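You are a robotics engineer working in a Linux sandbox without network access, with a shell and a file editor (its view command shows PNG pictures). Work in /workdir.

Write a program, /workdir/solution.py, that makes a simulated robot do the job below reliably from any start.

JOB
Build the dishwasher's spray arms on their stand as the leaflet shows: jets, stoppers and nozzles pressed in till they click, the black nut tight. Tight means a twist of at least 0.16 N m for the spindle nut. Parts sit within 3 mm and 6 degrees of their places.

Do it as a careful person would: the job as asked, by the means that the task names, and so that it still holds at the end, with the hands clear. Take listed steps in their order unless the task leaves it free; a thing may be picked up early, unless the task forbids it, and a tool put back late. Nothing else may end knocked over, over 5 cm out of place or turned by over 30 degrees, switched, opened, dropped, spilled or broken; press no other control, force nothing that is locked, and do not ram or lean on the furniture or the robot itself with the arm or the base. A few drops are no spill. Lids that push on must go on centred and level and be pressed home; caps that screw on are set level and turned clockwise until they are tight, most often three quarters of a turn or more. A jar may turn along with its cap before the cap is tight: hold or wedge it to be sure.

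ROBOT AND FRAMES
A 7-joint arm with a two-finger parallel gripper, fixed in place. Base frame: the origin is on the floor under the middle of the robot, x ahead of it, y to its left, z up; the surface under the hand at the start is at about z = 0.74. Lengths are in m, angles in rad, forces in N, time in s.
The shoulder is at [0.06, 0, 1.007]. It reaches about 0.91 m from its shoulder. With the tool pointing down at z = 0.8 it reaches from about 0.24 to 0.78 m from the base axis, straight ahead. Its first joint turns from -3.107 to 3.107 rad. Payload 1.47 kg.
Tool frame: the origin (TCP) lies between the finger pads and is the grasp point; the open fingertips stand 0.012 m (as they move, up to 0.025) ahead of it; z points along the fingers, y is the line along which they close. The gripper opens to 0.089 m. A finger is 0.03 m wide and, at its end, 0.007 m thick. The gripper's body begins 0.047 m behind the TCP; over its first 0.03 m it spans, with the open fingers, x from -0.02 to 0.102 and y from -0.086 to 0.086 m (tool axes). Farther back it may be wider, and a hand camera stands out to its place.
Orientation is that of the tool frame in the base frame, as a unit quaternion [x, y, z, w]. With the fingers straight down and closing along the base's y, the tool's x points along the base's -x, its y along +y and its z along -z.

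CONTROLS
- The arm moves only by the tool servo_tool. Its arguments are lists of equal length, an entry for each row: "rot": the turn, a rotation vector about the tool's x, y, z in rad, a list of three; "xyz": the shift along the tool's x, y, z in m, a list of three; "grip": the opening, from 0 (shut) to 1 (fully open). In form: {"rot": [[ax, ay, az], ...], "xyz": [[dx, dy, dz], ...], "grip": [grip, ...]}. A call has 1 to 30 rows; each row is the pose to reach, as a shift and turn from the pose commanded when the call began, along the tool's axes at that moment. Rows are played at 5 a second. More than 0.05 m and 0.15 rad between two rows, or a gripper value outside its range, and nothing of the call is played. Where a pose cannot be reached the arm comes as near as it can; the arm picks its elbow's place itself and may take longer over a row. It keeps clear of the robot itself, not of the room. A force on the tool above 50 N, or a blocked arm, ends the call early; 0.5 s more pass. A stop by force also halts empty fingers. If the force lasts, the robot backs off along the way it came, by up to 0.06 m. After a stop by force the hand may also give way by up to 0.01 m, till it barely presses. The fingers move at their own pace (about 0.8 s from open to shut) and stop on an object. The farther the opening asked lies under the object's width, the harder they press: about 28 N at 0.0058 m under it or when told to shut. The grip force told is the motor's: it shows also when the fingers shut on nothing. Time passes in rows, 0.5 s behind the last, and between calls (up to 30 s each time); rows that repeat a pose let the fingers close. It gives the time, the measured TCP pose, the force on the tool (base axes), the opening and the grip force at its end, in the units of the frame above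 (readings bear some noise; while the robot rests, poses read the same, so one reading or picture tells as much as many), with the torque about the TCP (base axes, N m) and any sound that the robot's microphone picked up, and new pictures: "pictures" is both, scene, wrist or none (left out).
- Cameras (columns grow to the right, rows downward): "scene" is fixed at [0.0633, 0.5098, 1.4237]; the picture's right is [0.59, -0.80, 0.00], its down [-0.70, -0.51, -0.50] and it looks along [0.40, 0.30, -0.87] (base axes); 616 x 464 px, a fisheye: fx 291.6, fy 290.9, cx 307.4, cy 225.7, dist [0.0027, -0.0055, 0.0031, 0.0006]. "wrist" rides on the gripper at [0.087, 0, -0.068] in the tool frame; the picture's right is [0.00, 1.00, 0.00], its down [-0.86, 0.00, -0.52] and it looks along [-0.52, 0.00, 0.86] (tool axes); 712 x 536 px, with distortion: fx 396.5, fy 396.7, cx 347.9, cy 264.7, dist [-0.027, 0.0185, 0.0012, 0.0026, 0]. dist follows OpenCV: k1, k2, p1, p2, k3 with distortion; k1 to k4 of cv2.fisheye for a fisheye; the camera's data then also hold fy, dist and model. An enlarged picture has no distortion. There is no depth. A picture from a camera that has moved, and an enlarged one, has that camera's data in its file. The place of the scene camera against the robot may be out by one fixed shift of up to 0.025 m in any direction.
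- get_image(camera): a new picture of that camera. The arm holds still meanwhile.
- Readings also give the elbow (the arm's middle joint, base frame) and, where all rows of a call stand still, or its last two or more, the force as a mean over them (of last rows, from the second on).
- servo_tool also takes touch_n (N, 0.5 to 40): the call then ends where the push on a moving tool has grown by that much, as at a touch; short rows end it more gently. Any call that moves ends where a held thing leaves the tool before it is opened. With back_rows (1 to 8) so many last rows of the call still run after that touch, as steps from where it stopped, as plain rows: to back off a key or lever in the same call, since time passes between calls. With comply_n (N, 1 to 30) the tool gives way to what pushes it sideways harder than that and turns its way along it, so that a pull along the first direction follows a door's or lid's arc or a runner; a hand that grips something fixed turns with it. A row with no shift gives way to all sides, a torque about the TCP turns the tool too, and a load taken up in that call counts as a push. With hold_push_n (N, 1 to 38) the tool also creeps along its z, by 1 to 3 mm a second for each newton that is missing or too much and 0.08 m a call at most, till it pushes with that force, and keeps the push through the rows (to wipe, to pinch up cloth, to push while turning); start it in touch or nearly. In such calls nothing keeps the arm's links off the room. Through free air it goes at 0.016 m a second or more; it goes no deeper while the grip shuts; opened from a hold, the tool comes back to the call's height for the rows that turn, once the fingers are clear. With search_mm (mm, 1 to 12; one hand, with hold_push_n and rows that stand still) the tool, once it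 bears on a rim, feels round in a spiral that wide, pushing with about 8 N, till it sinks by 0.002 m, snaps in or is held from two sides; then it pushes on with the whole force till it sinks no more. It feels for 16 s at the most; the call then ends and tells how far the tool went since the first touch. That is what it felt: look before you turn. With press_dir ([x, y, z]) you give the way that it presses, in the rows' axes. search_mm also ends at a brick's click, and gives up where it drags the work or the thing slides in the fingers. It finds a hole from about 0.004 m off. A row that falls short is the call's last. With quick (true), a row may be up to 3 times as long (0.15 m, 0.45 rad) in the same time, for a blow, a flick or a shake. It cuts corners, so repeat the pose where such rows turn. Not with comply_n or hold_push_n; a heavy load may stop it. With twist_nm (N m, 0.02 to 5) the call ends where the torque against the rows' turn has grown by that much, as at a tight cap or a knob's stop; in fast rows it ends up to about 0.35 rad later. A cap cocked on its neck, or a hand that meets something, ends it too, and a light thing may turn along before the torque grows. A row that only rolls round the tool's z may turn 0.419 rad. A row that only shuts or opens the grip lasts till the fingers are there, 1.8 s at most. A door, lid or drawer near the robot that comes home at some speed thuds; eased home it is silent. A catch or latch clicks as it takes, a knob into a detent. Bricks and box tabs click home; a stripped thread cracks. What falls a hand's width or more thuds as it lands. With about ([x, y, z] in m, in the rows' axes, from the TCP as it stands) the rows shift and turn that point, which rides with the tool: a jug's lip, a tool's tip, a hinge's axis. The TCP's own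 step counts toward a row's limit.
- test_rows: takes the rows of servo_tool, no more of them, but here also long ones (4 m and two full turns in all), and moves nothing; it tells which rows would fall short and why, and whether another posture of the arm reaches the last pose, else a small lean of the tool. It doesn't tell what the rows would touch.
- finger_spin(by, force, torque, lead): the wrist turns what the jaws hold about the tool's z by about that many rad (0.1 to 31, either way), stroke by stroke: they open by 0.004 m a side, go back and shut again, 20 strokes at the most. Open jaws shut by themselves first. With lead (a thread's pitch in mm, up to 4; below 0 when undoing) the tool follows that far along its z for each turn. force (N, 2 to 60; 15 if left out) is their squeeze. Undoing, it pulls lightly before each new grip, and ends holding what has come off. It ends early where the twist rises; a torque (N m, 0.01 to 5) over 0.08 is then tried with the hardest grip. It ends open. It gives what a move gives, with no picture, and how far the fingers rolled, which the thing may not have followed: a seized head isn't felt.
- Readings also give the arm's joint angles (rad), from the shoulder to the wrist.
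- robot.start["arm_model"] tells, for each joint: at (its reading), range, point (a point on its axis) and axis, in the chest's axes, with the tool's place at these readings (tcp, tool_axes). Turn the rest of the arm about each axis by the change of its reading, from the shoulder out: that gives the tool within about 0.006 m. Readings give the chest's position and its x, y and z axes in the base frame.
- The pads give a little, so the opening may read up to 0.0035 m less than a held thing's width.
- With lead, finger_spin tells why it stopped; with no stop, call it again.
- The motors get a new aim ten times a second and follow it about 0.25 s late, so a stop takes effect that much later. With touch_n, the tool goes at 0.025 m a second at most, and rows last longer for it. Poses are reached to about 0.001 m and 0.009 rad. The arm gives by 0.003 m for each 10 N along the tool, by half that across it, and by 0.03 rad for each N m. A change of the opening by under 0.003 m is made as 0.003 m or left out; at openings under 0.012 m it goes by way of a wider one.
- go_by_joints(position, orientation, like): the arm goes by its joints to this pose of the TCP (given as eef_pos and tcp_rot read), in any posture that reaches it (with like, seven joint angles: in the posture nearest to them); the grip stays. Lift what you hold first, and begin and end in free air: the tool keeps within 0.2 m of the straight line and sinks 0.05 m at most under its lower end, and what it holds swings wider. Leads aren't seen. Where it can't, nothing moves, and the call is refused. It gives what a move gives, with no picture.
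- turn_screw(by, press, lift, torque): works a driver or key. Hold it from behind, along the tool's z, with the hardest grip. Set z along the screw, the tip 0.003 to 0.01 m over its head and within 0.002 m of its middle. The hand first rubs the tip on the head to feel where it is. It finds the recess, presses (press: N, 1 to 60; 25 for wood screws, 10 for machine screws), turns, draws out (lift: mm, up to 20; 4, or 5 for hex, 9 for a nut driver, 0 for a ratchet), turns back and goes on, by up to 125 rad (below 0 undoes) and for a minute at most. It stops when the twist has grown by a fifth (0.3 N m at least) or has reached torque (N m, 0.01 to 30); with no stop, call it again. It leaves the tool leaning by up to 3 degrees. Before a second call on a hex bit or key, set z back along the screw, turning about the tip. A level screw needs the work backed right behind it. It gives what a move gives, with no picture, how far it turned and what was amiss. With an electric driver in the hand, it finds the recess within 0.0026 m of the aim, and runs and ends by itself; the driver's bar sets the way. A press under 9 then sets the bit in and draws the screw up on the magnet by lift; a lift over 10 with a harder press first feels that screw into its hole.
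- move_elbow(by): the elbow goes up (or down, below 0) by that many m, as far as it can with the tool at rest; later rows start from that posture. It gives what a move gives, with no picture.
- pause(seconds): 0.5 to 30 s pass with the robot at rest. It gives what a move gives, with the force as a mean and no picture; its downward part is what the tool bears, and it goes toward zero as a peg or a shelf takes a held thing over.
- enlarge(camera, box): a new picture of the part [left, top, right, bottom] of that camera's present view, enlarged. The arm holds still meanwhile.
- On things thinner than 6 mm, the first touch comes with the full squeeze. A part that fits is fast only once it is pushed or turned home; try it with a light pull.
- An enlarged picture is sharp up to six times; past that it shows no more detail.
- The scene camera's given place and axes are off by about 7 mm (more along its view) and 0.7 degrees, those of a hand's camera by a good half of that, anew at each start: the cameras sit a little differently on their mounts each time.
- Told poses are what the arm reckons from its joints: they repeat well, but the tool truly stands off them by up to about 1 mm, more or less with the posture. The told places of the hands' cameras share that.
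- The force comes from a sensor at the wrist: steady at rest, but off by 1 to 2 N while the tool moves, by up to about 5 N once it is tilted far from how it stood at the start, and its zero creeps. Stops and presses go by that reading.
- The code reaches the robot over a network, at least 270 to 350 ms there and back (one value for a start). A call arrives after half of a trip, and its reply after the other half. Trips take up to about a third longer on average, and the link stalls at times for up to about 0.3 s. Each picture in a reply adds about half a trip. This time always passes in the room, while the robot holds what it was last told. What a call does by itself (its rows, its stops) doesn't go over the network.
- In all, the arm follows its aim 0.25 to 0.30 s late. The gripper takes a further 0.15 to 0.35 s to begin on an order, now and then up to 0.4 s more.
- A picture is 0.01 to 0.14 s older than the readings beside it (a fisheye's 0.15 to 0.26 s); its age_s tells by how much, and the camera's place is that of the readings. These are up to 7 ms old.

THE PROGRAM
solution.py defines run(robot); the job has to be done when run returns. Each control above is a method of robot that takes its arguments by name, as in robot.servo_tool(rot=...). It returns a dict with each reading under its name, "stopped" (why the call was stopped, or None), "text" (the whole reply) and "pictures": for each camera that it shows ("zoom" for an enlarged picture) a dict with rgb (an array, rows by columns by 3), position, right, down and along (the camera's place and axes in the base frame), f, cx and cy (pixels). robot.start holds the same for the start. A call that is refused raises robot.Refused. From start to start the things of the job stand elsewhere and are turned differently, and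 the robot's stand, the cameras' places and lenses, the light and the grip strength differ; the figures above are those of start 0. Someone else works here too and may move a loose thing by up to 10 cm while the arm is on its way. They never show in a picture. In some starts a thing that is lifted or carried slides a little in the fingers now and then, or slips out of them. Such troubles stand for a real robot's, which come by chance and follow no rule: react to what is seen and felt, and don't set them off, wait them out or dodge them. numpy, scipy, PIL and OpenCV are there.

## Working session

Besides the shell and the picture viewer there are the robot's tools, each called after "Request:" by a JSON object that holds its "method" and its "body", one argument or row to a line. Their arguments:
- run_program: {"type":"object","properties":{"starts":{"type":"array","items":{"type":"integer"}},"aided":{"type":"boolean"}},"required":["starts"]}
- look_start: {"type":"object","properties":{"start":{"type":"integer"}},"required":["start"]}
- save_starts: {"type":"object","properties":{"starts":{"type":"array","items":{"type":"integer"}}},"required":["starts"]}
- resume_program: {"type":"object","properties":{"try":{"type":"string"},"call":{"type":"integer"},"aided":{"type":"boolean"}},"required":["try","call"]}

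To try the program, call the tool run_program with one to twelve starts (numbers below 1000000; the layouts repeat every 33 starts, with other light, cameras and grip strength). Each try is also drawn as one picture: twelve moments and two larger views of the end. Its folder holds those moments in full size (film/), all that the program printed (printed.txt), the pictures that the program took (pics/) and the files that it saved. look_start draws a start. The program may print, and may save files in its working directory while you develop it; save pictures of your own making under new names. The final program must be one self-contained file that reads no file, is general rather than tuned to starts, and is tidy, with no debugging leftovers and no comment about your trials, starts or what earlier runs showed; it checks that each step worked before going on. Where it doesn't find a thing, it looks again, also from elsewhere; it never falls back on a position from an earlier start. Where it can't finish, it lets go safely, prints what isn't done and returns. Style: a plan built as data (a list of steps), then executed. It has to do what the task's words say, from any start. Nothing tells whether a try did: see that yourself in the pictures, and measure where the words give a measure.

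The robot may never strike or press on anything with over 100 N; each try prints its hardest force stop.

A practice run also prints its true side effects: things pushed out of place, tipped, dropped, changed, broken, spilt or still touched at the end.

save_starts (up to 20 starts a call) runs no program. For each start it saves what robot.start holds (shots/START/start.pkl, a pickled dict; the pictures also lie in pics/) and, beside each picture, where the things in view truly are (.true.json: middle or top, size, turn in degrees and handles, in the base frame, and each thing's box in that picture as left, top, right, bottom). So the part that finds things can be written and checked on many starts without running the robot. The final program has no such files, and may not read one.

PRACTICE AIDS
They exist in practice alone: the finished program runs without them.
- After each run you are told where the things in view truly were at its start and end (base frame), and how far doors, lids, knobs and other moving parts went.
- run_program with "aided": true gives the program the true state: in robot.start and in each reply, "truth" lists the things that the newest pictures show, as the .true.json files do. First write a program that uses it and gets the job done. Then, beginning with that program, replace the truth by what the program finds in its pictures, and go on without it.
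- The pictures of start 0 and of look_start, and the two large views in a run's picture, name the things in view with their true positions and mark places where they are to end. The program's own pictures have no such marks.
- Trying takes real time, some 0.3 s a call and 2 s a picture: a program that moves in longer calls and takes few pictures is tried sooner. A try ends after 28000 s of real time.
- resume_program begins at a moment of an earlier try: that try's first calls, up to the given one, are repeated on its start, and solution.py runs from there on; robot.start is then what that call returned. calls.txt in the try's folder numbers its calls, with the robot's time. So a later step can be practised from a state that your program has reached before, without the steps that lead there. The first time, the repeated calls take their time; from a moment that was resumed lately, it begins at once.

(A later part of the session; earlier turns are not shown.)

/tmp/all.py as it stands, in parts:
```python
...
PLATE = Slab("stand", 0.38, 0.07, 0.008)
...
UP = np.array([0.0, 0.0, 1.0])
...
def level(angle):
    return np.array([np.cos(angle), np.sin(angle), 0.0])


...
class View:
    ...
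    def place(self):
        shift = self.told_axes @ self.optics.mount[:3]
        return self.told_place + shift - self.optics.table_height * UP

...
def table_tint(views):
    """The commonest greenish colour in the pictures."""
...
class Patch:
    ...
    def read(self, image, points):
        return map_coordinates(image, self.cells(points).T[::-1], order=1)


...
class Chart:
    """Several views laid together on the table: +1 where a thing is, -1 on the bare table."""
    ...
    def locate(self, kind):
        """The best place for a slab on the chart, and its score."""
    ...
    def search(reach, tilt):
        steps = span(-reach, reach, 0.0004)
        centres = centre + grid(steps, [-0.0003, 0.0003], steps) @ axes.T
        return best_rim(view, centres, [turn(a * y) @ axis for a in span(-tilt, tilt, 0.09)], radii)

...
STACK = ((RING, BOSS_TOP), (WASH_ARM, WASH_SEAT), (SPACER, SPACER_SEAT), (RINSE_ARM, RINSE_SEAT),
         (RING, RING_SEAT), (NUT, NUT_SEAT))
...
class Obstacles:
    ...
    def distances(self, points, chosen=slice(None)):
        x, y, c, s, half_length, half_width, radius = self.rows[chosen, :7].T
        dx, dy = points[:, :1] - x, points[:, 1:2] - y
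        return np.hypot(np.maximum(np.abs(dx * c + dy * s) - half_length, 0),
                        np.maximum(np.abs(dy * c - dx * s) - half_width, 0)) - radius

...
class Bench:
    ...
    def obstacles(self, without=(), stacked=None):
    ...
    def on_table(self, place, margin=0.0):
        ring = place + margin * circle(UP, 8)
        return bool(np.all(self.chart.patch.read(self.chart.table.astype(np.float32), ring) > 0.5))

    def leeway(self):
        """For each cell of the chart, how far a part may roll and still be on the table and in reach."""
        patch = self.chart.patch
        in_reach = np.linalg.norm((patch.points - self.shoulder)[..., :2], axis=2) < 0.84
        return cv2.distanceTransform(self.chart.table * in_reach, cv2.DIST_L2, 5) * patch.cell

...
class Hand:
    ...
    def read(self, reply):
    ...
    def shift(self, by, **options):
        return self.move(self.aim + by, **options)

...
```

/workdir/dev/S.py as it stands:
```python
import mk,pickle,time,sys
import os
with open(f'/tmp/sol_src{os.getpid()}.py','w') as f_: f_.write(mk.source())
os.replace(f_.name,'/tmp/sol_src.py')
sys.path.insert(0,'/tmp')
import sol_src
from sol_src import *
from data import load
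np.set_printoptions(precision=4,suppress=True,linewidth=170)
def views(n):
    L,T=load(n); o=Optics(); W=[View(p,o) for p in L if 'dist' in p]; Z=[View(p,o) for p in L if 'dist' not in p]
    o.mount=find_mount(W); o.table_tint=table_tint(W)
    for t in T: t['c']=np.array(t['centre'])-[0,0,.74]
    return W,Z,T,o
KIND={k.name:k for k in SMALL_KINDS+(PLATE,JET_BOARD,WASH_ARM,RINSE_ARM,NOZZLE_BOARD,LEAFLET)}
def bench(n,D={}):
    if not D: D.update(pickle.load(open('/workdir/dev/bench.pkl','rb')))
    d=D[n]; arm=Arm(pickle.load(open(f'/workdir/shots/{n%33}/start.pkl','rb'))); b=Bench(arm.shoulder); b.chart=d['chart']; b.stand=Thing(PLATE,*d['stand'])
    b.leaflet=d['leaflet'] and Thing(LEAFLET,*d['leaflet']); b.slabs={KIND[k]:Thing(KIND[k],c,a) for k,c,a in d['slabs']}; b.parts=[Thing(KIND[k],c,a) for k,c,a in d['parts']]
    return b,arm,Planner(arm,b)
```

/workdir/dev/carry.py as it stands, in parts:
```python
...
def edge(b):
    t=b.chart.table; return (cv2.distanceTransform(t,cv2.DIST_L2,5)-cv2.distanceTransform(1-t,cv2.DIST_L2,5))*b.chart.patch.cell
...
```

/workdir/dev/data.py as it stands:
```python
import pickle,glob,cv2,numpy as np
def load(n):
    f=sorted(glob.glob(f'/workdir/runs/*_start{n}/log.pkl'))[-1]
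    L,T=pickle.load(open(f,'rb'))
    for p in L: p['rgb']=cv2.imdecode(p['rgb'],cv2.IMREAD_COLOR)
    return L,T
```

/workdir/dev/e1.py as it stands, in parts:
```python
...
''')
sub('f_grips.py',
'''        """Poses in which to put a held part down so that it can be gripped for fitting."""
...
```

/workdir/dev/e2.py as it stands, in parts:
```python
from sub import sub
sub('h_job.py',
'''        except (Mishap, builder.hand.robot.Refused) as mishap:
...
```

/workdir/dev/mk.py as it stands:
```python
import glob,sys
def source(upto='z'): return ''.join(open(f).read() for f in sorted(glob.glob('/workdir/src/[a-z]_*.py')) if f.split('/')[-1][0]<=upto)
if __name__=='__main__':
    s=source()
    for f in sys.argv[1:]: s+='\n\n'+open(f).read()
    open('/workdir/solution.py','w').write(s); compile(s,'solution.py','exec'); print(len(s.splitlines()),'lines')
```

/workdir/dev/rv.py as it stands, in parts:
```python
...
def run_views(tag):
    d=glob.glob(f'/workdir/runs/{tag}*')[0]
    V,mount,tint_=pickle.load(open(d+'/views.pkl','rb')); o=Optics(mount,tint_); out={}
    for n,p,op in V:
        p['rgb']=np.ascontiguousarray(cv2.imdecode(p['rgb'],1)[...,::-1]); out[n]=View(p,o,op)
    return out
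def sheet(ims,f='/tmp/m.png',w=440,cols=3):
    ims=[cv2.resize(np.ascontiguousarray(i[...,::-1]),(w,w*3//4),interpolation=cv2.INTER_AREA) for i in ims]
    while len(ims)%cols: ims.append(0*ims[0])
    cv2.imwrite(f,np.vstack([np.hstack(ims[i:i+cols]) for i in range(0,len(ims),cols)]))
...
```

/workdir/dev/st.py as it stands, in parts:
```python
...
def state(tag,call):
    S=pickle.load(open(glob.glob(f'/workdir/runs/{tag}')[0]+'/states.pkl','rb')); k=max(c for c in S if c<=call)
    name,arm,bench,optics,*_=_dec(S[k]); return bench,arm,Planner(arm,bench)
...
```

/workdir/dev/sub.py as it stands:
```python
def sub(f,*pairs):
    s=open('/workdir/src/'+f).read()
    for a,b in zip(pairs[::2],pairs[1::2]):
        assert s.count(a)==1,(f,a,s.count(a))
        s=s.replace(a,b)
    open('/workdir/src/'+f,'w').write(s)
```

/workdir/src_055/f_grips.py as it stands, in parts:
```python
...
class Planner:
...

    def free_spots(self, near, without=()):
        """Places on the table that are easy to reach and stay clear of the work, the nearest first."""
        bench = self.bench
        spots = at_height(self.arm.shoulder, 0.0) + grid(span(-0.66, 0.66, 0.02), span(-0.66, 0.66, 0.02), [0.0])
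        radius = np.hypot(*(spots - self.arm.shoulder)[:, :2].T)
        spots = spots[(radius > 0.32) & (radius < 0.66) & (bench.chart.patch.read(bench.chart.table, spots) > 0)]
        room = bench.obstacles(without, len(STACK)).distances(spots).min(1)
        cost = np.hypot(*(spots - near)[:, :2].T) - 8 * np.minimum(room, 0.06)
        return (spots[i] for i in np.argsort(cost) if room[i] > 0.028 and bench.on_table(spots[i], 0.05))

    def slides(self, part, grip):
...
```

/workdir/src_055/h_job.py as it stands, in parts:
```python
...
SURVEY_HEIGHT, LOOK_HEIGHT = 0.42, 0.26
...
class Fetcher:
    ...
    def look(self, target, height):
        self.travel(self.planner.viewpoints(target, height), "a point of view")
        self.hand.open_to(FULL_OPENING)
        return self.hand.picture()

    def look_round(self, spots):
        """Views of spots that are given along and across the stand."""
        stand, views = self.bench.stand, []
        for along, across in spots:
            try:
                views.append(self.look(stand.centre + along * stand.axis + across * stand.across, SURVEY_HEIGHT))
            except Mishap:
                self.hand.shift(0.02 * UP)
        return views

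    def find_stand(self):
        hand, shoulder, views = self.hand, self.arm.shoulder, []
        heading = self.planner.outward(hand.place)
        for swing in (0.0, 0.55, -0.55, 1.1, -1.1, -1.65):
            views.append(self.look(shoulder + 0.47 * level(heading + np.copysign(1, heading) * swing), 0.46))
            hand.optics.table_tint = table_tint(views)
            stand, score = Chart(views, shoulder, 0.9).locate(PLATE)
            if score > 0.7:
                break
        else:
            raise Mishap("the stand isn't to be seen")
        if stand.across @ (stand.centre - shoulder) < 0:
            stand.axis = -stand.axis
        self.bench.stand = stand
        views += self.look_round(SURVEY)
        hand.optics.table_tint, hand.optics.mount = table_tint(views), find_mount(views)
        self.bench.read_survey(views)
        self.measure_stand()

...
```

```bash
cd /workdir/runs; echo == 152; cut -c1-170 056_start152/log.txt | head -20; cut -c1-200 056_start152/calls.txt | head -18
```

```text
== 152
0 STEP find the stand and the parts 0s
2 MISHAP there is no way to a point of view [ 55.5 430.8 357.2]
5 MISHAP there is no way to a point of view [ 55.5 430.8 357.2]
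8 MISHAP there is no way to a point of view [ 55.5 430.8 357.2]
11 MISHAP there is no way to a point of view [ 55.5 430.8 357.2]
14 MISHAP there is no way to a point of view [ 55.5 430.8 357.2]
15 STEP let go 25s
15 END 25s cpu 4 {'go_by_joints': 8, 'get_image': 6, 'servo_tool': 8}
1 2.6 s go_by_joints
2 3.1 s get_image
3 5.1 s servo_tool
4 6.2 s go_by_joints
5 6.6 s get_image
6 8.6 s servo_tool
7 9.7 s go_by_joints
8 10.1 s get_image
9 12.1 s servo_tool
10 13.2 s go_by_joints
11 13.6 s get_image
12 15.5 s servo_tool
13 16.7 s go_by_joints
14 17.0 s get_image
15 19.1 s servo_tool
```

```bash
cd /workdir/runs; echo == 146; grep -E 'STEP|MISHAP|survey|thud|grip (nozzle)| put nozzle' 056_start146/log.txt | grep -v 'STEP press a jet' | cut -c1-170 | head -50; echo == 148; grep -E -B4 -A2 'MISHAP the part slipped' 056_start148/log.txt | tail -8 | cut -c1-170; grep 'grip nozzle' 056_start148/log.txt | cut -c1-150
```

```text
== 146
0 STEP find the stand and the parts 0s
15  survey ['jet board', 'wash arm', 'rinse arm', 'nozzle board'] True 0 {'jet': 6, 'stopper': 2, 'nozzle': 4, 'spacer': 1, 'bearing ring': 2, 'spindle nut': 1}
26 STEP clear the stand 57s
37  grip nozzle [441.9 244.6  14.7] [-0.98 -0.21  0.  ] rank 1 lean 0.0 roll 0.0 shift 0.009 op 0.033 w 23.0
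54  put nozzle [380.  120.    6.7]
79  grip nozzle [563.3 168.7  14.7] [-0.53 -0.85  0.  ] rank 1 lean 0.0 roll 0.0 shift 0.0 op 0.033 w 23.0
89  put nozzle [700.  120.    6.7]
89 STEP put the bearing ring on the spindle 192s
112 STEP clear the stand 244s
115 STEP put the wash arm on the spindle 250s
410 STEP press a stopper into the wash arm at -0.170 m 1075s
450 STEP press a stopper into the wash arm at +0.170 m 1172s
507 STEP put the spacer on the spindle 1319s
527 STEP clear the stand 1369s
530 STEP put the rinse arm on the spindle 1375s
549 STEP put the bearing ring on the spindle 1423s
570 STEP put the spindle nut on the spindle 1475s
608 STEP tighten the nut 1564s
626 STEP press a nozzle into the rinse arm at -0.062 m 1814s
636  grip nozzle [442.9 127.2   6.7] [ 0.91 -0.41  0.  ] rank 0 lean -0.055 roll 0.0 shift -0.015 op 0.024 w 14.0
661 STEP press a nozzle into the rinse arm at +0.062 m 1940s
672  grip nozzle [377.6 120.3   6.7] [0.32 0.95 0.  ] rank 0 lean -0.055 roll 0.08 shift -0.015 op 0.024 w 14.0
673    servo_tool thud, thud 
675 MISHAP the fingers missed the nozzle [384.6 135.1  29.4]
689  survey ['jet board', 'nozzle board'] True 0 {'jet': 0, 'stopper': 0, 'nozzle': 2, 'spacer': 0, 'bearing ring': 0, 'spindle nut': 0}
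698  grip nozzle [659.4 194.4   6.7] [ 0.98 -0.22  0.  ] rank 0 lean -0.055 roll 0.0 shift -0.015 op 0.024 w 14.0
722 STEP press a nozzle into the rinse arm at -0.122 m 2128s
735  grip nozzle [696.3 120.6   6.7] [ 0.17 -0.99  0.  ] rank 0 lean -0.055 roll 0.0 shift -0.015 op 0.024 w 14.0
760 STEP press a nozzle into the rinse arm at +0.122 m 2303s
778  survey ['jet board', 'nozzle board'] True 0 {'jet': 0, 'stopper': 0, 'nozzle': 0, 'spacer': 0, 'bearing ring': 0, 'spindle nut': 0}
796  survey ['jet board', 'nozzle board'] True 2 {'jet': 0, 'stopper': 0, 'nozzle': 0, 'spacer': 0, 'bearing ring': 1, 'spindle nut': 0}
796 MISHAP no nozzle is to be seen [-51.4 529.6 316.3]
809  survey ['jet board', 'nozzle board'] True 0 {'jet': 0, 'stopper': 0, 'nozzle': 0, 'spacer': 0, 'bearing ring': 0, 'spindle nut': 0}
823  survey ['jet board', 'nozzle board'] True 0 {'jet': 0, 'stopper': 0, 'nozzle': 0, 'spacer': 0, 'bearing ring': 0, 'spindle nut': 0}
841  survey ['jet board', 'nozzle board'] True 2 {'jet': 0, 'stopper': 0, 'nozzle': 0, 'spacer': 0, 'bearing ring': 2, 'spindle nut': 0}
841 MISHAP no nozzle is to be seen [-51.6 528.6 316.8]
854  survey ['jet board', 'nozzle board'] True 0 {'jet': 0, 'stopper': 0, 'nozzle': 0, 'spacer': 0, 'bearing ring': 0, 'spindle nut': 0}
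868  survey ['jet board', 'nozzle board'] True 0 {'jet': 0, 'stopper': 0, 'nozzle': 0, 'spacer': 0, 'bearing ring': 0, 'spindle nut': 0}
886  survey ['jet board', 'nozzle board'] True 2 {'jet': 0, 'stopper': 0, 'nozzle': 0, 'spacer': 0, 'bearing ring': 0, 'spindle nut': 0}
886 MISHAP no nozzle is to be seen [-51.7 529.4 317.4]
899  survey ['jet board', 'nozzle board'] True 0 {'jet': 0, 'stopper': 0, 'nozzle': 0, 'spacer': 0, 'bearing ring': 0, 'spindle nut': 0}
913  survey ['jet board', 'nozzle board'] True 0 {'jet': 0, 'stopper': 0, 'nozzle': 0, 'spacer': 0, 'bearing ring': 0, 'spindle nut': 0}
931  survey ['jet board', 'nozzle board'] True 2 {'jet': 0, 'stopper': 0, 'nozzle': 0, 'spacer': 0, 'bearing ring': 1, 'spindle nut': 0}
931 MISHAP no nozzle is to be seen [-52.2 529.2 317.2]
944  survey ['jet board', 'nozzle board'] True 0 {'jet': 0, 'stopper': 0, 'nozzle': 0, 'spacer': 0, 'bearing ring': 0, 'spindle nut': 0}
958  survey ['jet board', 'nozzle board'] True 0 {'jet': 0, 'stopper': 0, 'nozzle': 0, 'spacer': 0, 'bearing ring': 0, 'spindle nut': 0}
976  survey ['jet board', 'nozzle board'] True 2 {'jet': 0, 'stopper': 0, 'nozzle': 0, 'spacer': 0, 'bearing ring': 3, 'spindle nut': 0}
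976 MISHAP no nozzle is to be seen [-51.8 528.5 317.5]
989  survey ['jet board', 'nozzle board'] True 0 {'jet': 0, 'stopper': 0, 'nozzle': 0, 'spacer': 0, 'bearing ring': 0, 'spindle nut': 0}
989 STEP let go 2849s
== 148
--
841     mv [ 364.6 -434.2   28.9] d [-0.2  0.2  0.3] F [-0.1  0.   0.1] T [-0.01 -0.01  0.01] o 23.7 
842     mv [ 364.5 -434.7   28.5] d [-0.3 -0.3 -0.1] F [ 0.5 -0.2  0.1] T [-0.01  0.05  0.01] o 14.1 
843     mv [ 365.  -434.4   89.1] d [ 0.2 -0.   0.5] F [ 0.2 -0.1 -0.3] T [-0.01  0.04  0.  ] o 14.1 
844    servo_tool None stopped in row 7: the held thing left the tool; the commanded pose is 
844 MISHAP the part slipped out of the fingers [ 467.2 -362.   114.7]
845    servo_tool thud 
849   rinse 0.006
61  grip nozzle [ 539.8 -270.1   14.7] [ 0.79 -0.62  0.  ] rank 2 lean 0.0 roll 0.0 shift 0.012 op 0.031 w 21.2
797  grip nozzle [ 362.2 -339.     6.7] [0.56 0.83 0.  ] rank 0 lean -0.055 roll 0.0 shift -0.015 op 0.024 w 14.0
840  grip nozzle [ 376.5 -446.4    6.7] [-0.62  0.79  0.  ] rank 0 lean -0.055 roll -0.08 shift -0.015 op 0.024 w 14.0
868  grip nozzle [ 544.6 -313.3    6.7] [-1.   -0.09  0.  ] rank 1 lean 0.0 roll 0.0 shift 0.0 op 0.033 w 23.0
886  grip nozzle [ 596.1 -358.2    6.7] [-0.56 -0.83  0.  ] rank 0 lean -0.055 roll 0.0 shift -0.015 op 0.024 w 14.0
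925  grip nozzle [ 731.9 -452.1    6.7] [-0.16 -0.99  0.  ] rank 1 lean 0.55 roll 0.0 shift -0.01 op 0.033 w 23.0
950  grip nozzle [ 618.  -338.3    6.7] [-0.95 -0.31  0.  ] rank 0 lean -0.055 roll 0.0 shift -0.015 op 0.024 w 14.0
```

```bash
cd /workdir/runs; awk '$1>=661 && $1<=676' 056_start146/log.txt | cut -c1-150; awk '$1>=26 && $1<=54' 056_start146/log.txt | cut -c1-150; cd ../dev; cat rv.py; python3 rv.py 056_start146 665 671 ; grep -n 'enlarge\|get_image' ../runs/056_start146/calls.txt | awk -F'[: ]' '$2>660 && $2<690' | cut -d: -f2 | tr '\n' '|'
```

```text
661 STEP press a nozzle into the rinse arm at +0.062 m 1940s
665   rinse 0.006
668   refit nozzle [377.2 120.7   6.7] [-0.  -0.2  0. ] -0.02 [0.91]
671   refit nozzle [377.2 120.5   6.7] [ 0.4 -0.2  0. ] 0.01 [0.8]
672  grip nozzle [377.6 120.3   6.7] [0.32 0.95 0.  ] rank 0 lean -0.055 roll 0.08 shift -0.015 op 0.024 w 14.0
673    servo_tool thud, thud 
673     mv [384.7 135.3  27.9] d [ 0.1 -0.1 -0.7] F [ 0.4 -0.1 -0.2] T [ 0.03  0.05 -0.01] o 24.5 
674     mv [384.6 135.3  28.1] d [-0.  -0.1 -0.5] F [ 0.2 -0.1 -0.1] T [ 0.03  0.02 -0.01] o 0.0 
675 MISHAP the fingers missed the nozzle [384.6 135.1  29.4]
26   rim 21.0 [417.  276.8  30. ] [ 0.5 -1.2  0. ]
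26  stand [416.6 275.7   4. ] -44.944740493564076 mount [-0.0005  0.0026 -0.0052 -0.0025 -0.0046  0.0064]
26 STEP clear the stand 57s
32   refit nozzle [441.1 245.4  14.7] [ 0.4 -0.5  0. ] -0.01 [0.92]
36   refit nozzle [441.4 244.9  14.7] [ 0.4 -0.4  0. ] 0.03 [0.81]
37  grip nozzle [441.9 244.6  14.7] [-0.98 -0.21  0.  ] rank 1 lean 0.0 roll 0.0 shift 0.009 op 0.033 w 23.0
38     mv [443.5 235.5  34.7] d [-0.3 -0.3  0.1] F [-0.2 -0.3 -0.2] T [ 0.06 -0.01  0.  ] o 32.6 
39     mv [443.6 235.5  35. ] d [-0.2 -0.3  0.4] F [-0.2 -0.1  0. ] T [0.02 0.   0.01] o 22.8 
40     mv [443.9 235.5  94.7] d [ 0.1 -0.3  0.1] F [-0.4 -0.1 -0.7] T [ 0.01 -0.03 -0.01] o 22.8 
51     mv [371.7 123.1  27. ] d [0.  0.  0.1] F [-0.4 -0.2  0.2] T [ 0.04 -0.03  0.01] o 22.8 touch
54  put nozzle [380.  120.    6.7]
from S import *
import glob
def run_views(tag):
    d=glob.glob(f'/workdir/runs/{tag}*')[0]
    V,mount,tint_=pickle.load(open(d+'/views.pkl','rb')); o=Optics(mount,tint_); out={}
    for n,p,op in V:
        p['rgb']=np.ascontiguousarray(cv2.imdecode(p['rgb'],1)[...,::-1]); out[n]=View(p,o,op)
    return out
def sheet(ims,f='/tmp/m.png',w=440,cols=3):
    ims=[cv2.resize(np.ascontiguousarray(i[...,::-1]),(w,w*3//4),interpolation=cv2.INTER_AREA) for i in ims]
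    while len(ims)%cols: ims.append(0*ims[0])
    cv2.imwrite(f,np.vstack([np.hstack(ims[i:i+cols]) for i in range(0,len(ims),cols)]))
if __name__=='__main__':
    V=run_views(sys.argv[1]); ns=[min(V,key=lambda k:abs(k-int(a))) for a in sys.argv[2:]]; print(ns)
    sheet([V[n].rgb for n in ns],w=440 if len(ns)>2 else 660,cols=min(3,len(ns)))
[665, 671]
665 1311.0 s get_image|667 1314.1 s get_image|668 1314.7 s enlarge|671 1319.1 s enlarge|679 1332.7 s get_image|681 1335.1 s get_image|683 1337.7 s get_image|685 1340.7 s get_image|687 1343.7 s get_image|689 1346.8 s get_image|
```

```bash
cd /workdir/dev; python3 rv.py 056_start146 665 667 668 671 679 683; sed -n 660,676p ../runs/056_start146/calls.txt | cut -c1-100 | tr '\n' '|'
```

```text
[665, 667, 668, 671, 679, 683]
660 1302.4 s servo_tool|661 1303.6 s servo_tool|662 1306.3 s go_by_joints|663 1308.8 s go_by_joints|664 1310.7 s servo_tool|665 1311.0 s get_image|666 1313.8 s go_by_joints|667 1314.1 s get_image|668 1314.7 s enlarge|669 1316.9 s servo_tool|670 1318.8 s go_by_joints|671 1319.1 s enlarge|672 1320.3 s servo_tool|673 1323.6 s servo_tool|674 1325.3 s servo_tool|675 1326.7 s servo_tool|676 1328.5 s servo_tool|
```

View /tmp/m.png

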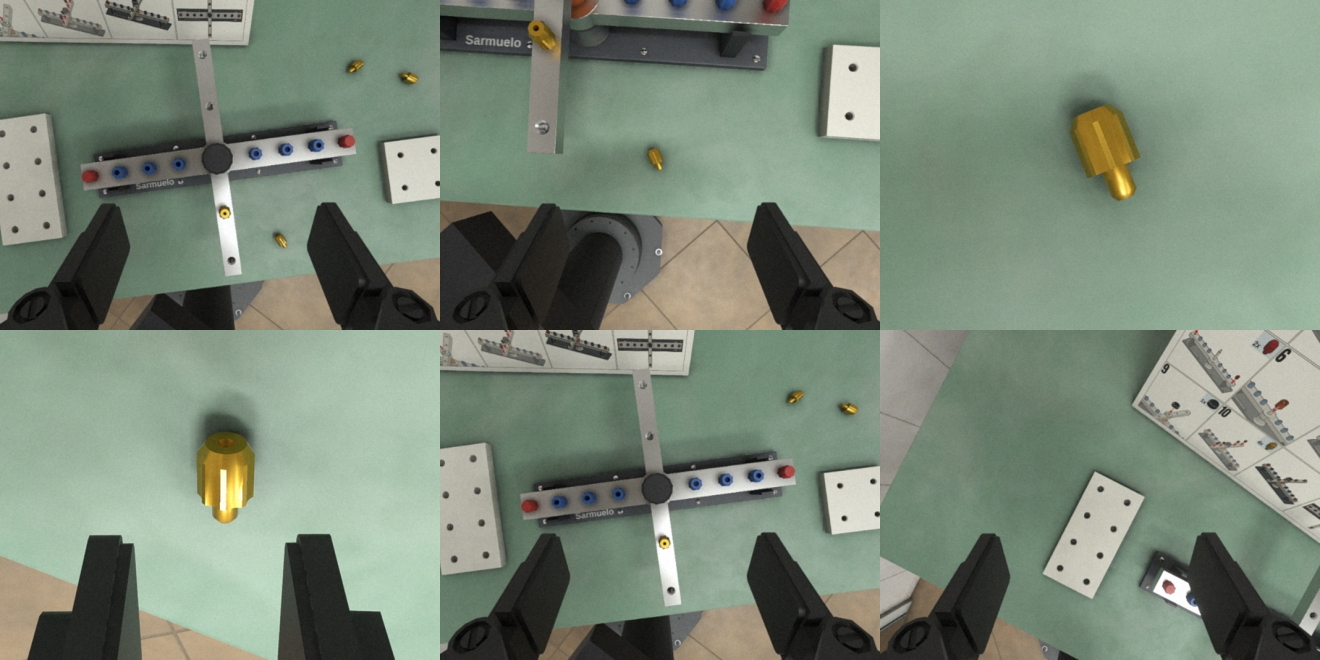

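```bash
cd /workdir/dev; cat > /workdir/solution.py <<'EOF'
import numpy as np
def run(robot):
    def show(r):
        print(round(r['t'],1), np.round(r['eef_pos'],3), r.get('heard'), [np.round(t['middle'],3).tolist() for t in r.get('truth',[]) if t['name']=='rinse nozzle' and t['middle'][2]<0.8 and t['middle'][0]<0.55])
    show(robot.start)
    for k in range(5):
        show(robot.servo_tool(rot=[[0,0,0]],xyz=[[0,0,0.008*(k>0)]],grip=[0.27],pictures='both'))
EOF
head -4 ../runs/053_start119/calls.txt | tr '\n' '|'; python3 - <<'EOF'
from rv import *
for tag in ('053_start119','056_start152'):
    V=run_views(tag); v=V[min(V)]; v.optics.mount=np.zeros(6); v.optics.table_tint=table_tint([v])
    st,sc=Chart([v],np.array([0.06,0,0.267]),0.9).locate(PLATE); print(tag,v.place.round(3),st.centre.round(3),round(sc,2),v.optics.table_tint.round(2))
    if tag[:3]=='053': a=v.rgb
sheet([a,v.rgb],w=500,cols=2)
EOF
```

```text
1 2.0 s go_by_joints|2 4.1 s go_by_joints|3 4.4 s get_image|4 7.3 s go_by_joints|053_start119 [0.159 0.458 0.46 ] [0.344 0.345 0.004] 0.55 [-0.14 -0.18  4.98]
056_start152 [0.055 0.47  0.46 ] [0.418 0.421 0.004] 0.37 [-0.18 -0.14  4.86]
```

Request:
{"method": "resume_program", "body": {
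  "try": "056_start146",
  "call": 671,
  "aided": true
}}

```text
start 146: the program crashed; ended at 1319 s after 0 calls; force stops 0; side effects: none; picture: runs/057_start146/film.png
truly, at the start (base frame, m): bearing ring middle [0.464, 0.026, 0.744], turned -150.0 degrees; wash arm middle [0.498, 0.357, 0.749], turned -46.0 degrees; spacer middle [0.62, 0.135, 0.753], turned -118.0 degrees; rinse arm middle [0.247, 0.255, 0.748], turned 135.0 degrees; bearing ring middle [0.398, 0.214, 0.744], turned 73.0 degrees; wash jet middle [0.079, 0.494, 0.748], turned 130.0 degrees; wash jet middle [0.429, 0.31, 0.756], turned 123.0 degrees; wash jet middle [0.322, 0.569, 0.748], turned -64.0 degrees; wash jet middle [0.132, 0.585, 0.748], turned 68.0 degrees; wash jet middle [0.102, 0.368, 0.748], turned -10.0 degrees; wash jet middle [0.081, 0.429, 0.748], turned -160.0 degrees; flush stopper middle [0.199, 0.366, 0.748], turned 126.0 degrees; flush stopper middle [0.327, 0.245, 0.748], turned -125.0 degrees; rinse nozzle middle [0.443, 0.127, 0.747], turned -25.0 degrees; rinse nozzle middle [0.441, 0.245, 0.755], turned -169.0 degrees; rinse nozzle middle [0.563, 0.168, 0.755], turned -123.0 degrees
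truly, at the end (base frame, m): wash arm middle [0.418, 0.276, 0.788], turned 135.0 degrees; rinse arm middle [0.417, 0.276, 0.831], turned 45.0 degrees; wash jet middle [0.509, 0.184, 0.801], turned -109.0 degrees; wash jet middle [0.481, 0.212, 0.801], turned -101.0 degrees; wash jet middle [0.453, 0.241, 0.801], turned -94.0 degrees; flush stopper middle [0.538, 0.156, 0.801], turned -118.0 degrees; rinse nozzle middle [0.374, 0.232, 0.841], turned 136.0 degrees; rinse nozzle middle [0.377, 0.12, 0.747], turned 161.0 degrees; nozzle board middle [0.59, 0.025, 0.747], turned -45.0 degrees; jet board middle [0.212, 0.495, 0.747], turned -45.0 degrees
Traceback (most recent call last):
  File "solution.py", line 5, in run
    show(robot.start)
    ~~~~^^^^^^^^^^^^^
  File "solution.py", line 4, in show
    print(round(r['t'],1), np.round(r['eef_pos'],3), r.get('heard'), [np.round(t['middle'],3).tolist() for t in r.get('truth',[]) if t['name']=='rinse nozzle' and t['middle'][2]<0.8 and t['middle'][0]<0.55])
                                                                                                                                                                   ~^^^^^^^^^^
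KeyError: 'middle'
```

View /tmp/m.png

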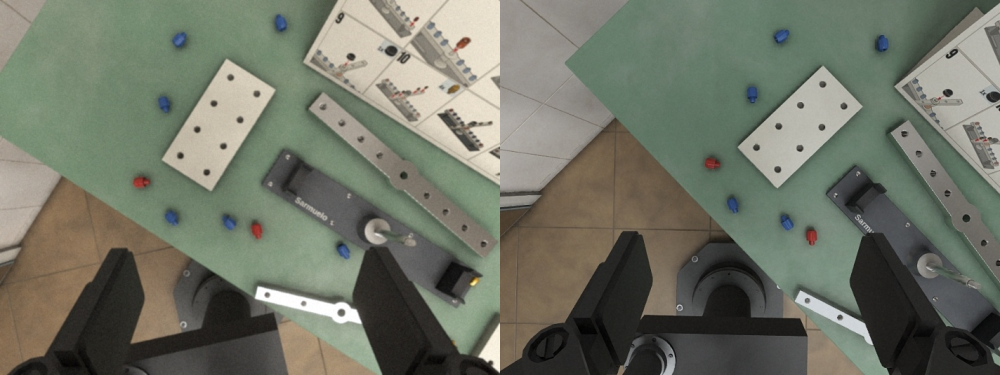

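```bash
cd /workdir/dev; cat > /workdir/solution.py <<'EOF'
import numpy as np
def run(robot):
    def show(r):
        ts=[t for t in r.get('truth',[]) if 'nozzle' in str(t.get('name')) and 'board' not in str(t.get('name'))]
        ps=[next(v for k,v in t.items() if 'middle' in k or 'top' in k) for t in ts]
        print(round(r['t'],1), np.round(r['eef_pos'],3), r.get('heard'), [np.round(p,3).tolist() for p in ps if p[2]<0.8 and p[0]<0.55])
    print(str(robot.start.get('truth'))[:300])
    show(robot.start)
    for k in range(5):
        show(robot.servo_tool(rot=[[0,0,0]],xyz=[[0,0,0.008*(k>0)]],grip=[0.27],pictures='both'))
EOF
```

```text
(no output)
```

Request:
{"method": "resume_program", "body": {
  "try": "056_start146",
  "call": 671,
  "aided": true
}}

```text
start 146: the program crashed; ended at 1319 s after 0 calls; force stops 0; side effects: none; picture: runs/058_start146/film.png
truly, at the start (base frame, m): bearing ring middle [0.464, 0.026, 0.744], turned -150.0 degrees; wash arm middle [0.498, 0.357, 0.749], turned -46.0 degrees; spacer middle [0.62, 0.135, 0.753], turned -118.0 degrees; rinse arm middle [0.247, 0.255, 0.748], turned 135.0 degrees; bearing ring middle [0.398, 0.214, 0.744], turned 73.0 degrees; wash jet middle [0.079, 0.494, 0.748], turned 130.0 degrees; wash jet middle [0.429, 0.31, 0.756], turned 123.0 degrees; wash jet middle [0.322, 0.569, 0.748], turned -64.0 degrees; wash jet middle [0.132, 0.585, 0.748], turned 68.0 degrees; wash jet middle [0.102, 0.368, 0.748], turned -10.0 degrees; wash jet middle [0.081, 0.429, 0.748], turned -160.0 degrees; flush stopper middle [0.199, 0.366, 0.748], turned 126.0 degrees; flush stopper middle [0.327, 0.245, 0.748], turned -125.0 degrees; rinse nozzle middle [0.443, 0.127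, 0.747], turned -25.0 degrees; rinse nozzle middle [0.441, 0.245, 0.755], turned -169.0 degrees; rinse nozzle middle [0.563, 0.168, 0.755], turned -123.0 degrees
truly, at the end (base frame, m): wash arm middle [0.418, 0.276, 0.788], turned 135.0 degrees; rinse arm middle [0.417, 0.276, 0.831], turned 45.0 degrees; wash jet middle [0.509, 0.184, 0.801], turned -109.0 degrees; wash jet middle [0.481, 0.212, 0.801], turned -101.0 degrees; wash jet middle [0.453, 0.241, 0.801], turned -94.0 degrees; flush stopper middle [0.538, 0.156, 0.801], turned -118.0 degrees; rinse nozzle middle [0.374, 0.232, 0.841], turned 136.0 degrees; rinse nozzle middle [0.377, 0.12, 0.747], turned 161.0 degrees; nozzle board middle [0.59, 0.025, 0.747], turned -45.0 degrees; jet board middle [0.212, 0.495, 0.747], turned -45.0 degrees
[{'name': 'wash arm', 'centre': [0.418, 0.276, 0.788], 'size': [0.37, 0.048, 0.018], 'yaw': 135.0, 'tilt': 0, 'foot_top_z': [0.779, 0.797]}, {'name': 'rinse arm', 'centre': [0.417, 0.276, 0.831], 'size': [0.28, 0.034, 0.016], 'yaw': 45.0, 'tilt': 2, 'foot_top_z': [0.819, 0.843]}, {'name': 'wash jet'
Traceback (most recent call last):
  File "solution.py", line 8, in run
    show(robot.start)
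    ~~~~^^^^^^^^^^^^^
  File "solution.py", line 6, in show
    print(round(r['t'],1), np.round(r['eef_pos'],3), r.get('heard'), [np.round(p,3).tolist() for p in ps if p[2]<0.8 and p[0]<0.55])
                                                                                                            ~^^^
IndexError: list index out of range
```

```bash
cd /workdir/dev; cat > /workdir/solution.py <<'EOF'
import numpy as np
def run(robot):
    def show(r):
        print(round(r['t'],1), np.round(r['eef_pos'],3), r.get('heard'), [t['centre'] for t in r.get('truth',[]) if t['name']=='rinse nozzle' and t['centre'][2]<0.8 and t['centre'][0]<0.55])
    show(robot.start)
    for k in range(6):
        show(robot.servo_tool(rot=[[0,0,0]],xyz=[[0,0,0.008*(k>0)]],grip=[0.27],pictures='both'))
EOF
```

```text
(no output)
```

Request:
{"method": "resume_program", "body": {
  "try": "056_start146",
  "call": 671,
  "aided": true
}}

```text
start 146: the program ran to its end; ended at 1328 s after 6 calls; force stops 0; side effects: wa nozzle1 on the floor; picture: runs/059_start146/film.png
truly, at the start (base frame, m): bearing ring middle [0.464, 0.026, 0.744], turned -150.0 degrees; wash arm middle [0.498, 0.357, 0.749], turned -46.0 degrees; spacer middle [0.62, 0.135, 0.753], turned -118.0 degrees; rinse arm middle [0.247, 0.255, 0.748], turned 135.0 degrees; bearing ring middle [0.398, 0.214, 0.744], turned 73.0 degrees; wash jet middle [0.079, 0.494, 0.748], turned 130.0 degrees; wash jet middle [0.429, 0.31, 0.756], turned 123.0 degrees; wash jet middle [0.322, 0.569, 0.748], turned -64.0 degrees; wash jet middle [0.132, 0.585, 0.748], turned 68.0 degrees; wash jet middle [0.102, 0.368, 0.748], turned -10.0 degrees; wash jet middle [0.081, 0.429, 0.748], turned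 -160.0 degrees; flush stopper middle [0.199, 0.366, 0.748], turned 126.0 degrees; flush stopper middle [0.327, 0.245, 0.748], turned -125.0 degrees; rinse nozzle middle [0.443, 0.127, 0.747], turned -25.0 degrees; rinse nozzle middle [0.441, 0.245, 0.755], turned -169.0 degrees; rinse nozzle middle [0.563, 0.168, 0.755], turned -123.0 degrees
truly, at the end (base frame, m): wash arm middle [0.418, 0.276, 0.788], turned 135.0 degrees; rinse arm middle [0.417, 0.276, 0.831], turned 45.0 degrees; wash jet middle [0.509, 0.184, 0.801], turned -109.0 degrees; wash jet middle [0.481, 0.212, 0.801], turned -101.0 degrees; wash jet middle [0.453, 0.241, 0.801], turned -94.0 degrees; flush stopper middle [0.538, 0.156, 0.801], turned -118.0 degrees; rinse nozzle middle [0.567, -0.21, 0.007], turned -95.0 degrees; nozzle board middle [0.59, 0.025, 0.747], turned -45.0 degrees; jet board middle [0.212, 0.495, 0.747], turned -45.0 degrees
1319.1 [0.384 0.135 0.828] None [[0.377, 0.12, 0.747]]
1320.3 [0.384 0.135 0.829] None [[0.377, 0.12, 0.747]]
1321.7 [0.384 0.135 0.821] None [[0.377, 0.12, 0.747]]
1323.0 [0.383 0.135 0.813] None [[0.385, 0.074, 0.747]]
1324.4 [0.382 0.134 0.805] thud, thud, thud []
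1325.8 [0.382 0.134 0.797] None []
1327.1 [0.381 0.135 0.789] None []
```

```bash
cd /workdir/dev; export OMP_NUM_THREADS=1; cat st.py; cat > q1.py <<'EOF'
from st import *
import glob,re
out=[]; ini=[]
for d in sorted(glob.glob('/workdir/runs/05[356]_start*')):
    tag=d.split('/')[-1]; S_=pickle.load(open(d+'/states.pkl','rb')); ks=sorted(S_)
    if len(ks)<5: continue
    b,arm,pl=state(tag,ks[1]); lee=b.leeway()
    ini+=[b.chart.patch.read(lee,p.centre[None])[0] for p in b.parts]
    for l in open(d+'/log.txt'):
        m=re.search(r'  put (.*) \[(.*)\]',l)
        if m and 'STEP' not in l:
            p=np.array(m.group(2).split(),float)/1000; out.append(b.chart.patch.read(lee,p[None])[0])
print(len(out),np.histogram(out,[0,.06,.08,.1,.12,.14,.18,.25,1])[0]); print(len(ini),np.histogram(ini,[0,.06,.08,.1,.12,.14,.18,.25,1])[0])
EOF
python3 q1.py
```

```text
from rv import *
import zlib
G=vars(sol_src); src=open('/workdir/dev/log.py').read()
exec(src[src.index('_KINDS='):src.index('class _R')])
def state(tag,call):
    S=pickle.load(open(glob.glob(f'/workdir/runs/{tag}')[0]+'/states.pkl','rb')); k=max(c for c in S if c<=call)
    name,arm,bench,optics,*_=_dec(S[k]); return bench,arm,Planner(arm,bench)
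def gs(g): h=g.hold; return 'hd %.2f w %.0f sh %.0f lean %.2f roll %.2f rank %d op %.0f z %.1f'%(wrap(h.heading),1000*h.width,1000*h.shift,h.lean,h.roll,h.rank,1000*g.opening,1000*g.place[2])
214 [  8  12  11  24   1   3 127  28]
561 [101  50  30  69  68  78 138  27]
```

```bash
cd /workdir/dev; cat syn.py; cat S.py
```

```text
from S import *
import collections
def pool():
    P=[]
    for n in range(33,66):
        b,arm,pl=bench(n)
        for p in b.parts:
            o=p.centre-b.stand.centre; P.append((p.kind,o@b.stand.axis,o@b.stand.across,p.lying))
    return P
def sample(b,P,rng):
    while True:
        kind,u,v,lying=P[rng.integers(len(P))]
        if kind.stem and not lying: continue
        c=b.stand.centre+(u+rng.normal(0,.02))*b.stand.axis+(v+rng.normal(0,.02))*b.stand.across
        if not b.on_table(c,0.012): continue
        sup=max([0.0]+[s.kind.height for s in [b.stand,*b.slabs.values()] if covers(s,c,-0.001)])
        if sup>0.009: continue
        p=resting(kind,c,level(rng.uniform(0,7)) if lying else UP,sup)
        rows=[r for r in b.obstacles().rows]
        ob=Obstacles(rows)
        if ob.depth(np.concatenate(shells(kind,p.centre,p.axis))+0.001*UP,0.001)<0: return p
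if __name__=='__main__':
    P=pool(); rng=np.random.default_rng(0); C=collections.Counter(); hard=[]; t=time.time()
    for n in range(33,66):
        b,arm,pl=bench(n); b.parts=[]
        for i in range(40):
            p=sample(b,P,rng); b.parts=[p]; g=next(pl.grips(p),None); b.parts=[]
            k='none' if g is None else 'easy' if g.hold.rank<=EASY else 'hard' if g.hold.rank==AWKWARD else 'stem'; C[k]+=1
            if k!='easy':
                o=p.centre-b.stand.centre; hard.append((n,k,p.kind.name,p.centre,p.axis))
                print(n,k,p.kind.name,'uv',np.round([o@b.stand.axis,o@b.stand.across,p.centre[2]],3),'R',round(apart(p.centre,arm.shoulder),3),'leaf',round(float(Obstacles(b.leaflet_blocks()).distances(p.centre[None]).min()),3),flush=True)
    print(C,time.time()-t); pickle.dump(hard,open('hard.pkl','wb'))
import mk,pickle,time,sys
import os
with open(f'/tmp/sol_src{os.getpid()}.py','w') as f_: f_.write(mk.source())
os.replace(f_.name,'/tmp/sol_src.py')
sys.path.insert(0,'/tmp')
import sol_src
from sol_src import *
from data import load
np.set_printoptions(precision=4,suppress=True,linewidth=170)
def views(n):
    L,T=load(n); o=Optics(); W=[View(p,o) for p in L if 'dist' in p]; Z=[View(p,o) for p in L if 'dist' not in p]
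    o.mount=find_mount(W); o.table_tint=table_tint(W)
    for t in T: t['c']=np.array(t['centre'])-[0,0,.74]
    return W,Z,T,o
KIND={k.name:k for k in SMALL_KINDS+(PLATE,JET_BOARD,WASH_ARM,RINSE_ARM,NOZZLE_BOARD,LEAFLET)}
def bench(n,D={}):
    if not D: D.update(pickle.load(open('/workdir/dev/bench.pkl','rb')))
    d=D[n]; arm=Arm(pickle.load(open(f'/workdir/shots/{n%33}/start.pkl','rb'))); b=Bench(arm.shoulder); b.chart=d['chart']; b.stand=Thing(PLATE,*d['stand'])
    b.leaflet=d['leaflet'] and Thing(LEAFLET,*d['leaflet']); b.slabs={KIND[k]:Thing(KIND[k],c,a) for k,c,a in d['slabs']}; b.parts=[Thing(KIND[k],c,a) for k,c,a in d['parts']]
    return b,arm,Planner(arm,b)
```

```bash
cd /workdir/dev; cat > e3.py <<'EOF'
from sub import sub
sub('f_grips.py',
'''        """Places on the table that are easy to reach and stay clear of the work, the nearest first."""
''','''        """Places in easy reach that stay clear of the work; first those near, roomy and far from the edge."""
''',
'''        spots = spots[(radius > 0.32) & (radius < 0.66) & (bench.chart.patch.read(bench.chart.table, spots) > 0)]
        room = bench.obstacles(without, len(STACK)).distances(spots).min(1)
        cost = np.hypot(*(spots - near)[:, :2].T) - 8 * np.minimum(room, 0.06)
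        return (spots[i] for i in np.argsort(cost) if room[i] > 0.028 and bench.on_table(spots[i], 0.05))
''','''        spots = spots[(radius > 0.32) & (radius < 0.66)]
        room = bench.obstacles(stacked=len(STACK)).distances(spots).min(1)
        leeway = bench.chart.patch.read(bench.leeway(), spots)
        cost = np.hypot(*(spots - near)[:, :2].T) - 8 * np.minimum(room, 0.06) - 4 * np.minimum(leeway, 0.14)
        return (spots[i] for i in np.argsort(cost) if room[i] > 0.028 and leeway[i] > 0.05)
''',
'def free_spots(self, near, without=()):','def free_spots(self, near):')
sub('h_job.py',
'''    def look_round(self, spots):
        """Views of spots that are given along and across the stand."""
        stand, views = self.bench.stand, []
        for along, across in spots:
            try:
                views.append(self.look(stand.centre + along * stand.axis + across * stand.across, SURVEY_HEIGHT))
            except Mishap:
                self.hand.shift(0.02 * UP)
        return views
''','''    def views_of(self, targets, height):
        """Views of those targets that can be looked at."""
        for target in targets:
            try:
                yield self.look(target, height)
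            except Mishap:
                self.hand.shift(0.02 * UP)

    def look_round(self, spots):
        """Views of spots that are given along and across the stand."""
        stand = self.bench.stand
        return list(self.views_of(stand.centre + np.array(spots) @ [stand.axis, stand.across], SURVEY_HEIGHT))
''',
'''        for swing in (0.0, 0.55, -0.55, 1.1, -1.1, -1.65):
            views.append(self.look(shoulder + 0.47 * level(heading + np.copysign(1, heading) * swing), 0.46))
''','''        headings = heading - np.copysign(0.55, heading) * np.array([0, 1, -1, 2, -2, 3, 4])
        for view in self.views_of([shoulder + 0.47 * level(angle) for angle in headings], 0.46):
            views.append(view)
''')
EOF
python3 e3.py; grep -n 'free_spots' ../src/*.py; ls ../shots | wc -l
```

```text
../src/f_grips.py:195:    def free_spots(self, near):
../src/f_grips.py:210:        for spot in islice(self.free_spots(part.centre), 60 * (self.bench.support(part.centre) == 0)):
../src/f_grips.py:228:        for spot in islice(self.free_spots(part.centre), 60):
33
```

Request:
{"method": "save_starts", "body": {
  "starts": [200,201,202,203,204,205,206,207,208,209,210,211,212,213,214,215,216,217,218,219]
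}}

```text
shots/200: start.pkl, pics/000_scene.true.json, pics/000_wrist.true.json
shots/201: start.pkl, pics/000_scene.true.json, pics/000_wrist.true.json
shots/202: start.pkl, pics/000_scene.true.json, pics/000_wrist.true.json
shots/203: start.pkl, pics/000_scene.true.json, pics/000_wrist.true.json
shots/204: start.pkl, pics/000_scene.true.json, pics/000_wrist.true.json
shots/205: start.pkl, pics/000_scene.true.json, pics/000_wrist.true.json
shots/206: start.pkl, pics/000_scene.true.json, pics/000_wrist.true.json
shots/207: start.pkl, pics/000_scene.true.json, pics/000_wrist.true.json
shots/208: start.pkl, pics/000_scene.true.json, pics/000_wrist.true.json
shots/209: start.pkl, pics/000_scene.true.json, pics/000_wrist.true.json
shots/210: start.pkl, pics/000_scene.true.json, pics/000_wrist.true.json
shots/211: start.pkl, pics/000_scene.true.json, pics/000_wrist.true.json
shots/212: start.pkl, pics/000_scene.true.json, pics/000_wrist.true.json
shots/213: start.pkl, pics/000_scene.true.json, pics/000_wrist.true.json
shots/214: start.pkl, pics/000_scene.true.json, pics/000_wrist.true.json
shots/215: start.pkl, pics/000_scene.true.json, pics/000_wrist.true.json
shots/216: start.pkl, pics/000_scene.true.json, pics/000_wrist.true.json
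shots/217: start.pkl, pics/000_scene.true.json, pics/000_wrist.true.json
shots/218: start.pkl, pics/000_scene.true.json, pics/000_wrist.true.json
shots/219: start.pkl, pics/000_scene.true.json, pics/000_wrist.true.json
```

Request:
{"method": "save_starts", "body": {
  "starts": [220,221,222,223,224,225,226,227,228,229,230,231,232,233,234,235,236,237,238,239]
}}

```text
shots/220: start.pkl, pics/000_scene.true.json, pics/000_wrist.true.json
shots/221: start.pkl, pics/000_scene.true.json, pics/000_wrist.true.json
shots/222: start.pkl, pics/000_scene.true.json, pics/000_wrist.true.json
shots/223: start.pkl, pics/000_scene.true.json, pics/000_wrist.true.json
shots/224: start.pkl, pics/000_scene.true.json, pics/000_wrist.true.json
shots/225: start.pkl, pics/000_scene.true.json, pics/000_wrist.true.json
shots/226: start.pkl, pics/000_scene.true.json, pics/000_wrist.true.json
shots/227: start.pkl, pics/000_scene.true.json, pics/000_wrist.true.json
shots/228: start.pkl, pics/000_scene.true.json, pics/000_wrist.true.json
shots/229: start.pkl, pics/000_scene.true.json, pics/000_wrist.true.json
shots/230: start.pkl, pics/000_scene.true.json, pics/000_wrist.true.json
shots/231: start.pkl, pics/000_scene.true.json, pics/000_wrist.true.json
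shots/232: start.pkl, pics/000_scene.true.json, pics/000_wrist.true.json
shots/233: start.pkl, pics/000_scene.true.json, pics/000_wrist.true.json
shots/234: start.pkl, pics/000_scene.true.json, pics/000_wrist.true.json
shots/235: start.pkl, pics/000_scene.true.json, pics/000_wrist.true.json
shots/236: start.pkl, pics/000_scene.true.json, pics/000_wrist.true.json
shots/237: start.pkl, pics/000_scene.true.json, pics/000_wrist.true.json
shots/238: start.pkl, pics/000_scene.true.json, pics/000_wrist.true.json
shots/239: start.pkl, pics/000_scene.true.json, pics/000_wrist.true.json
```

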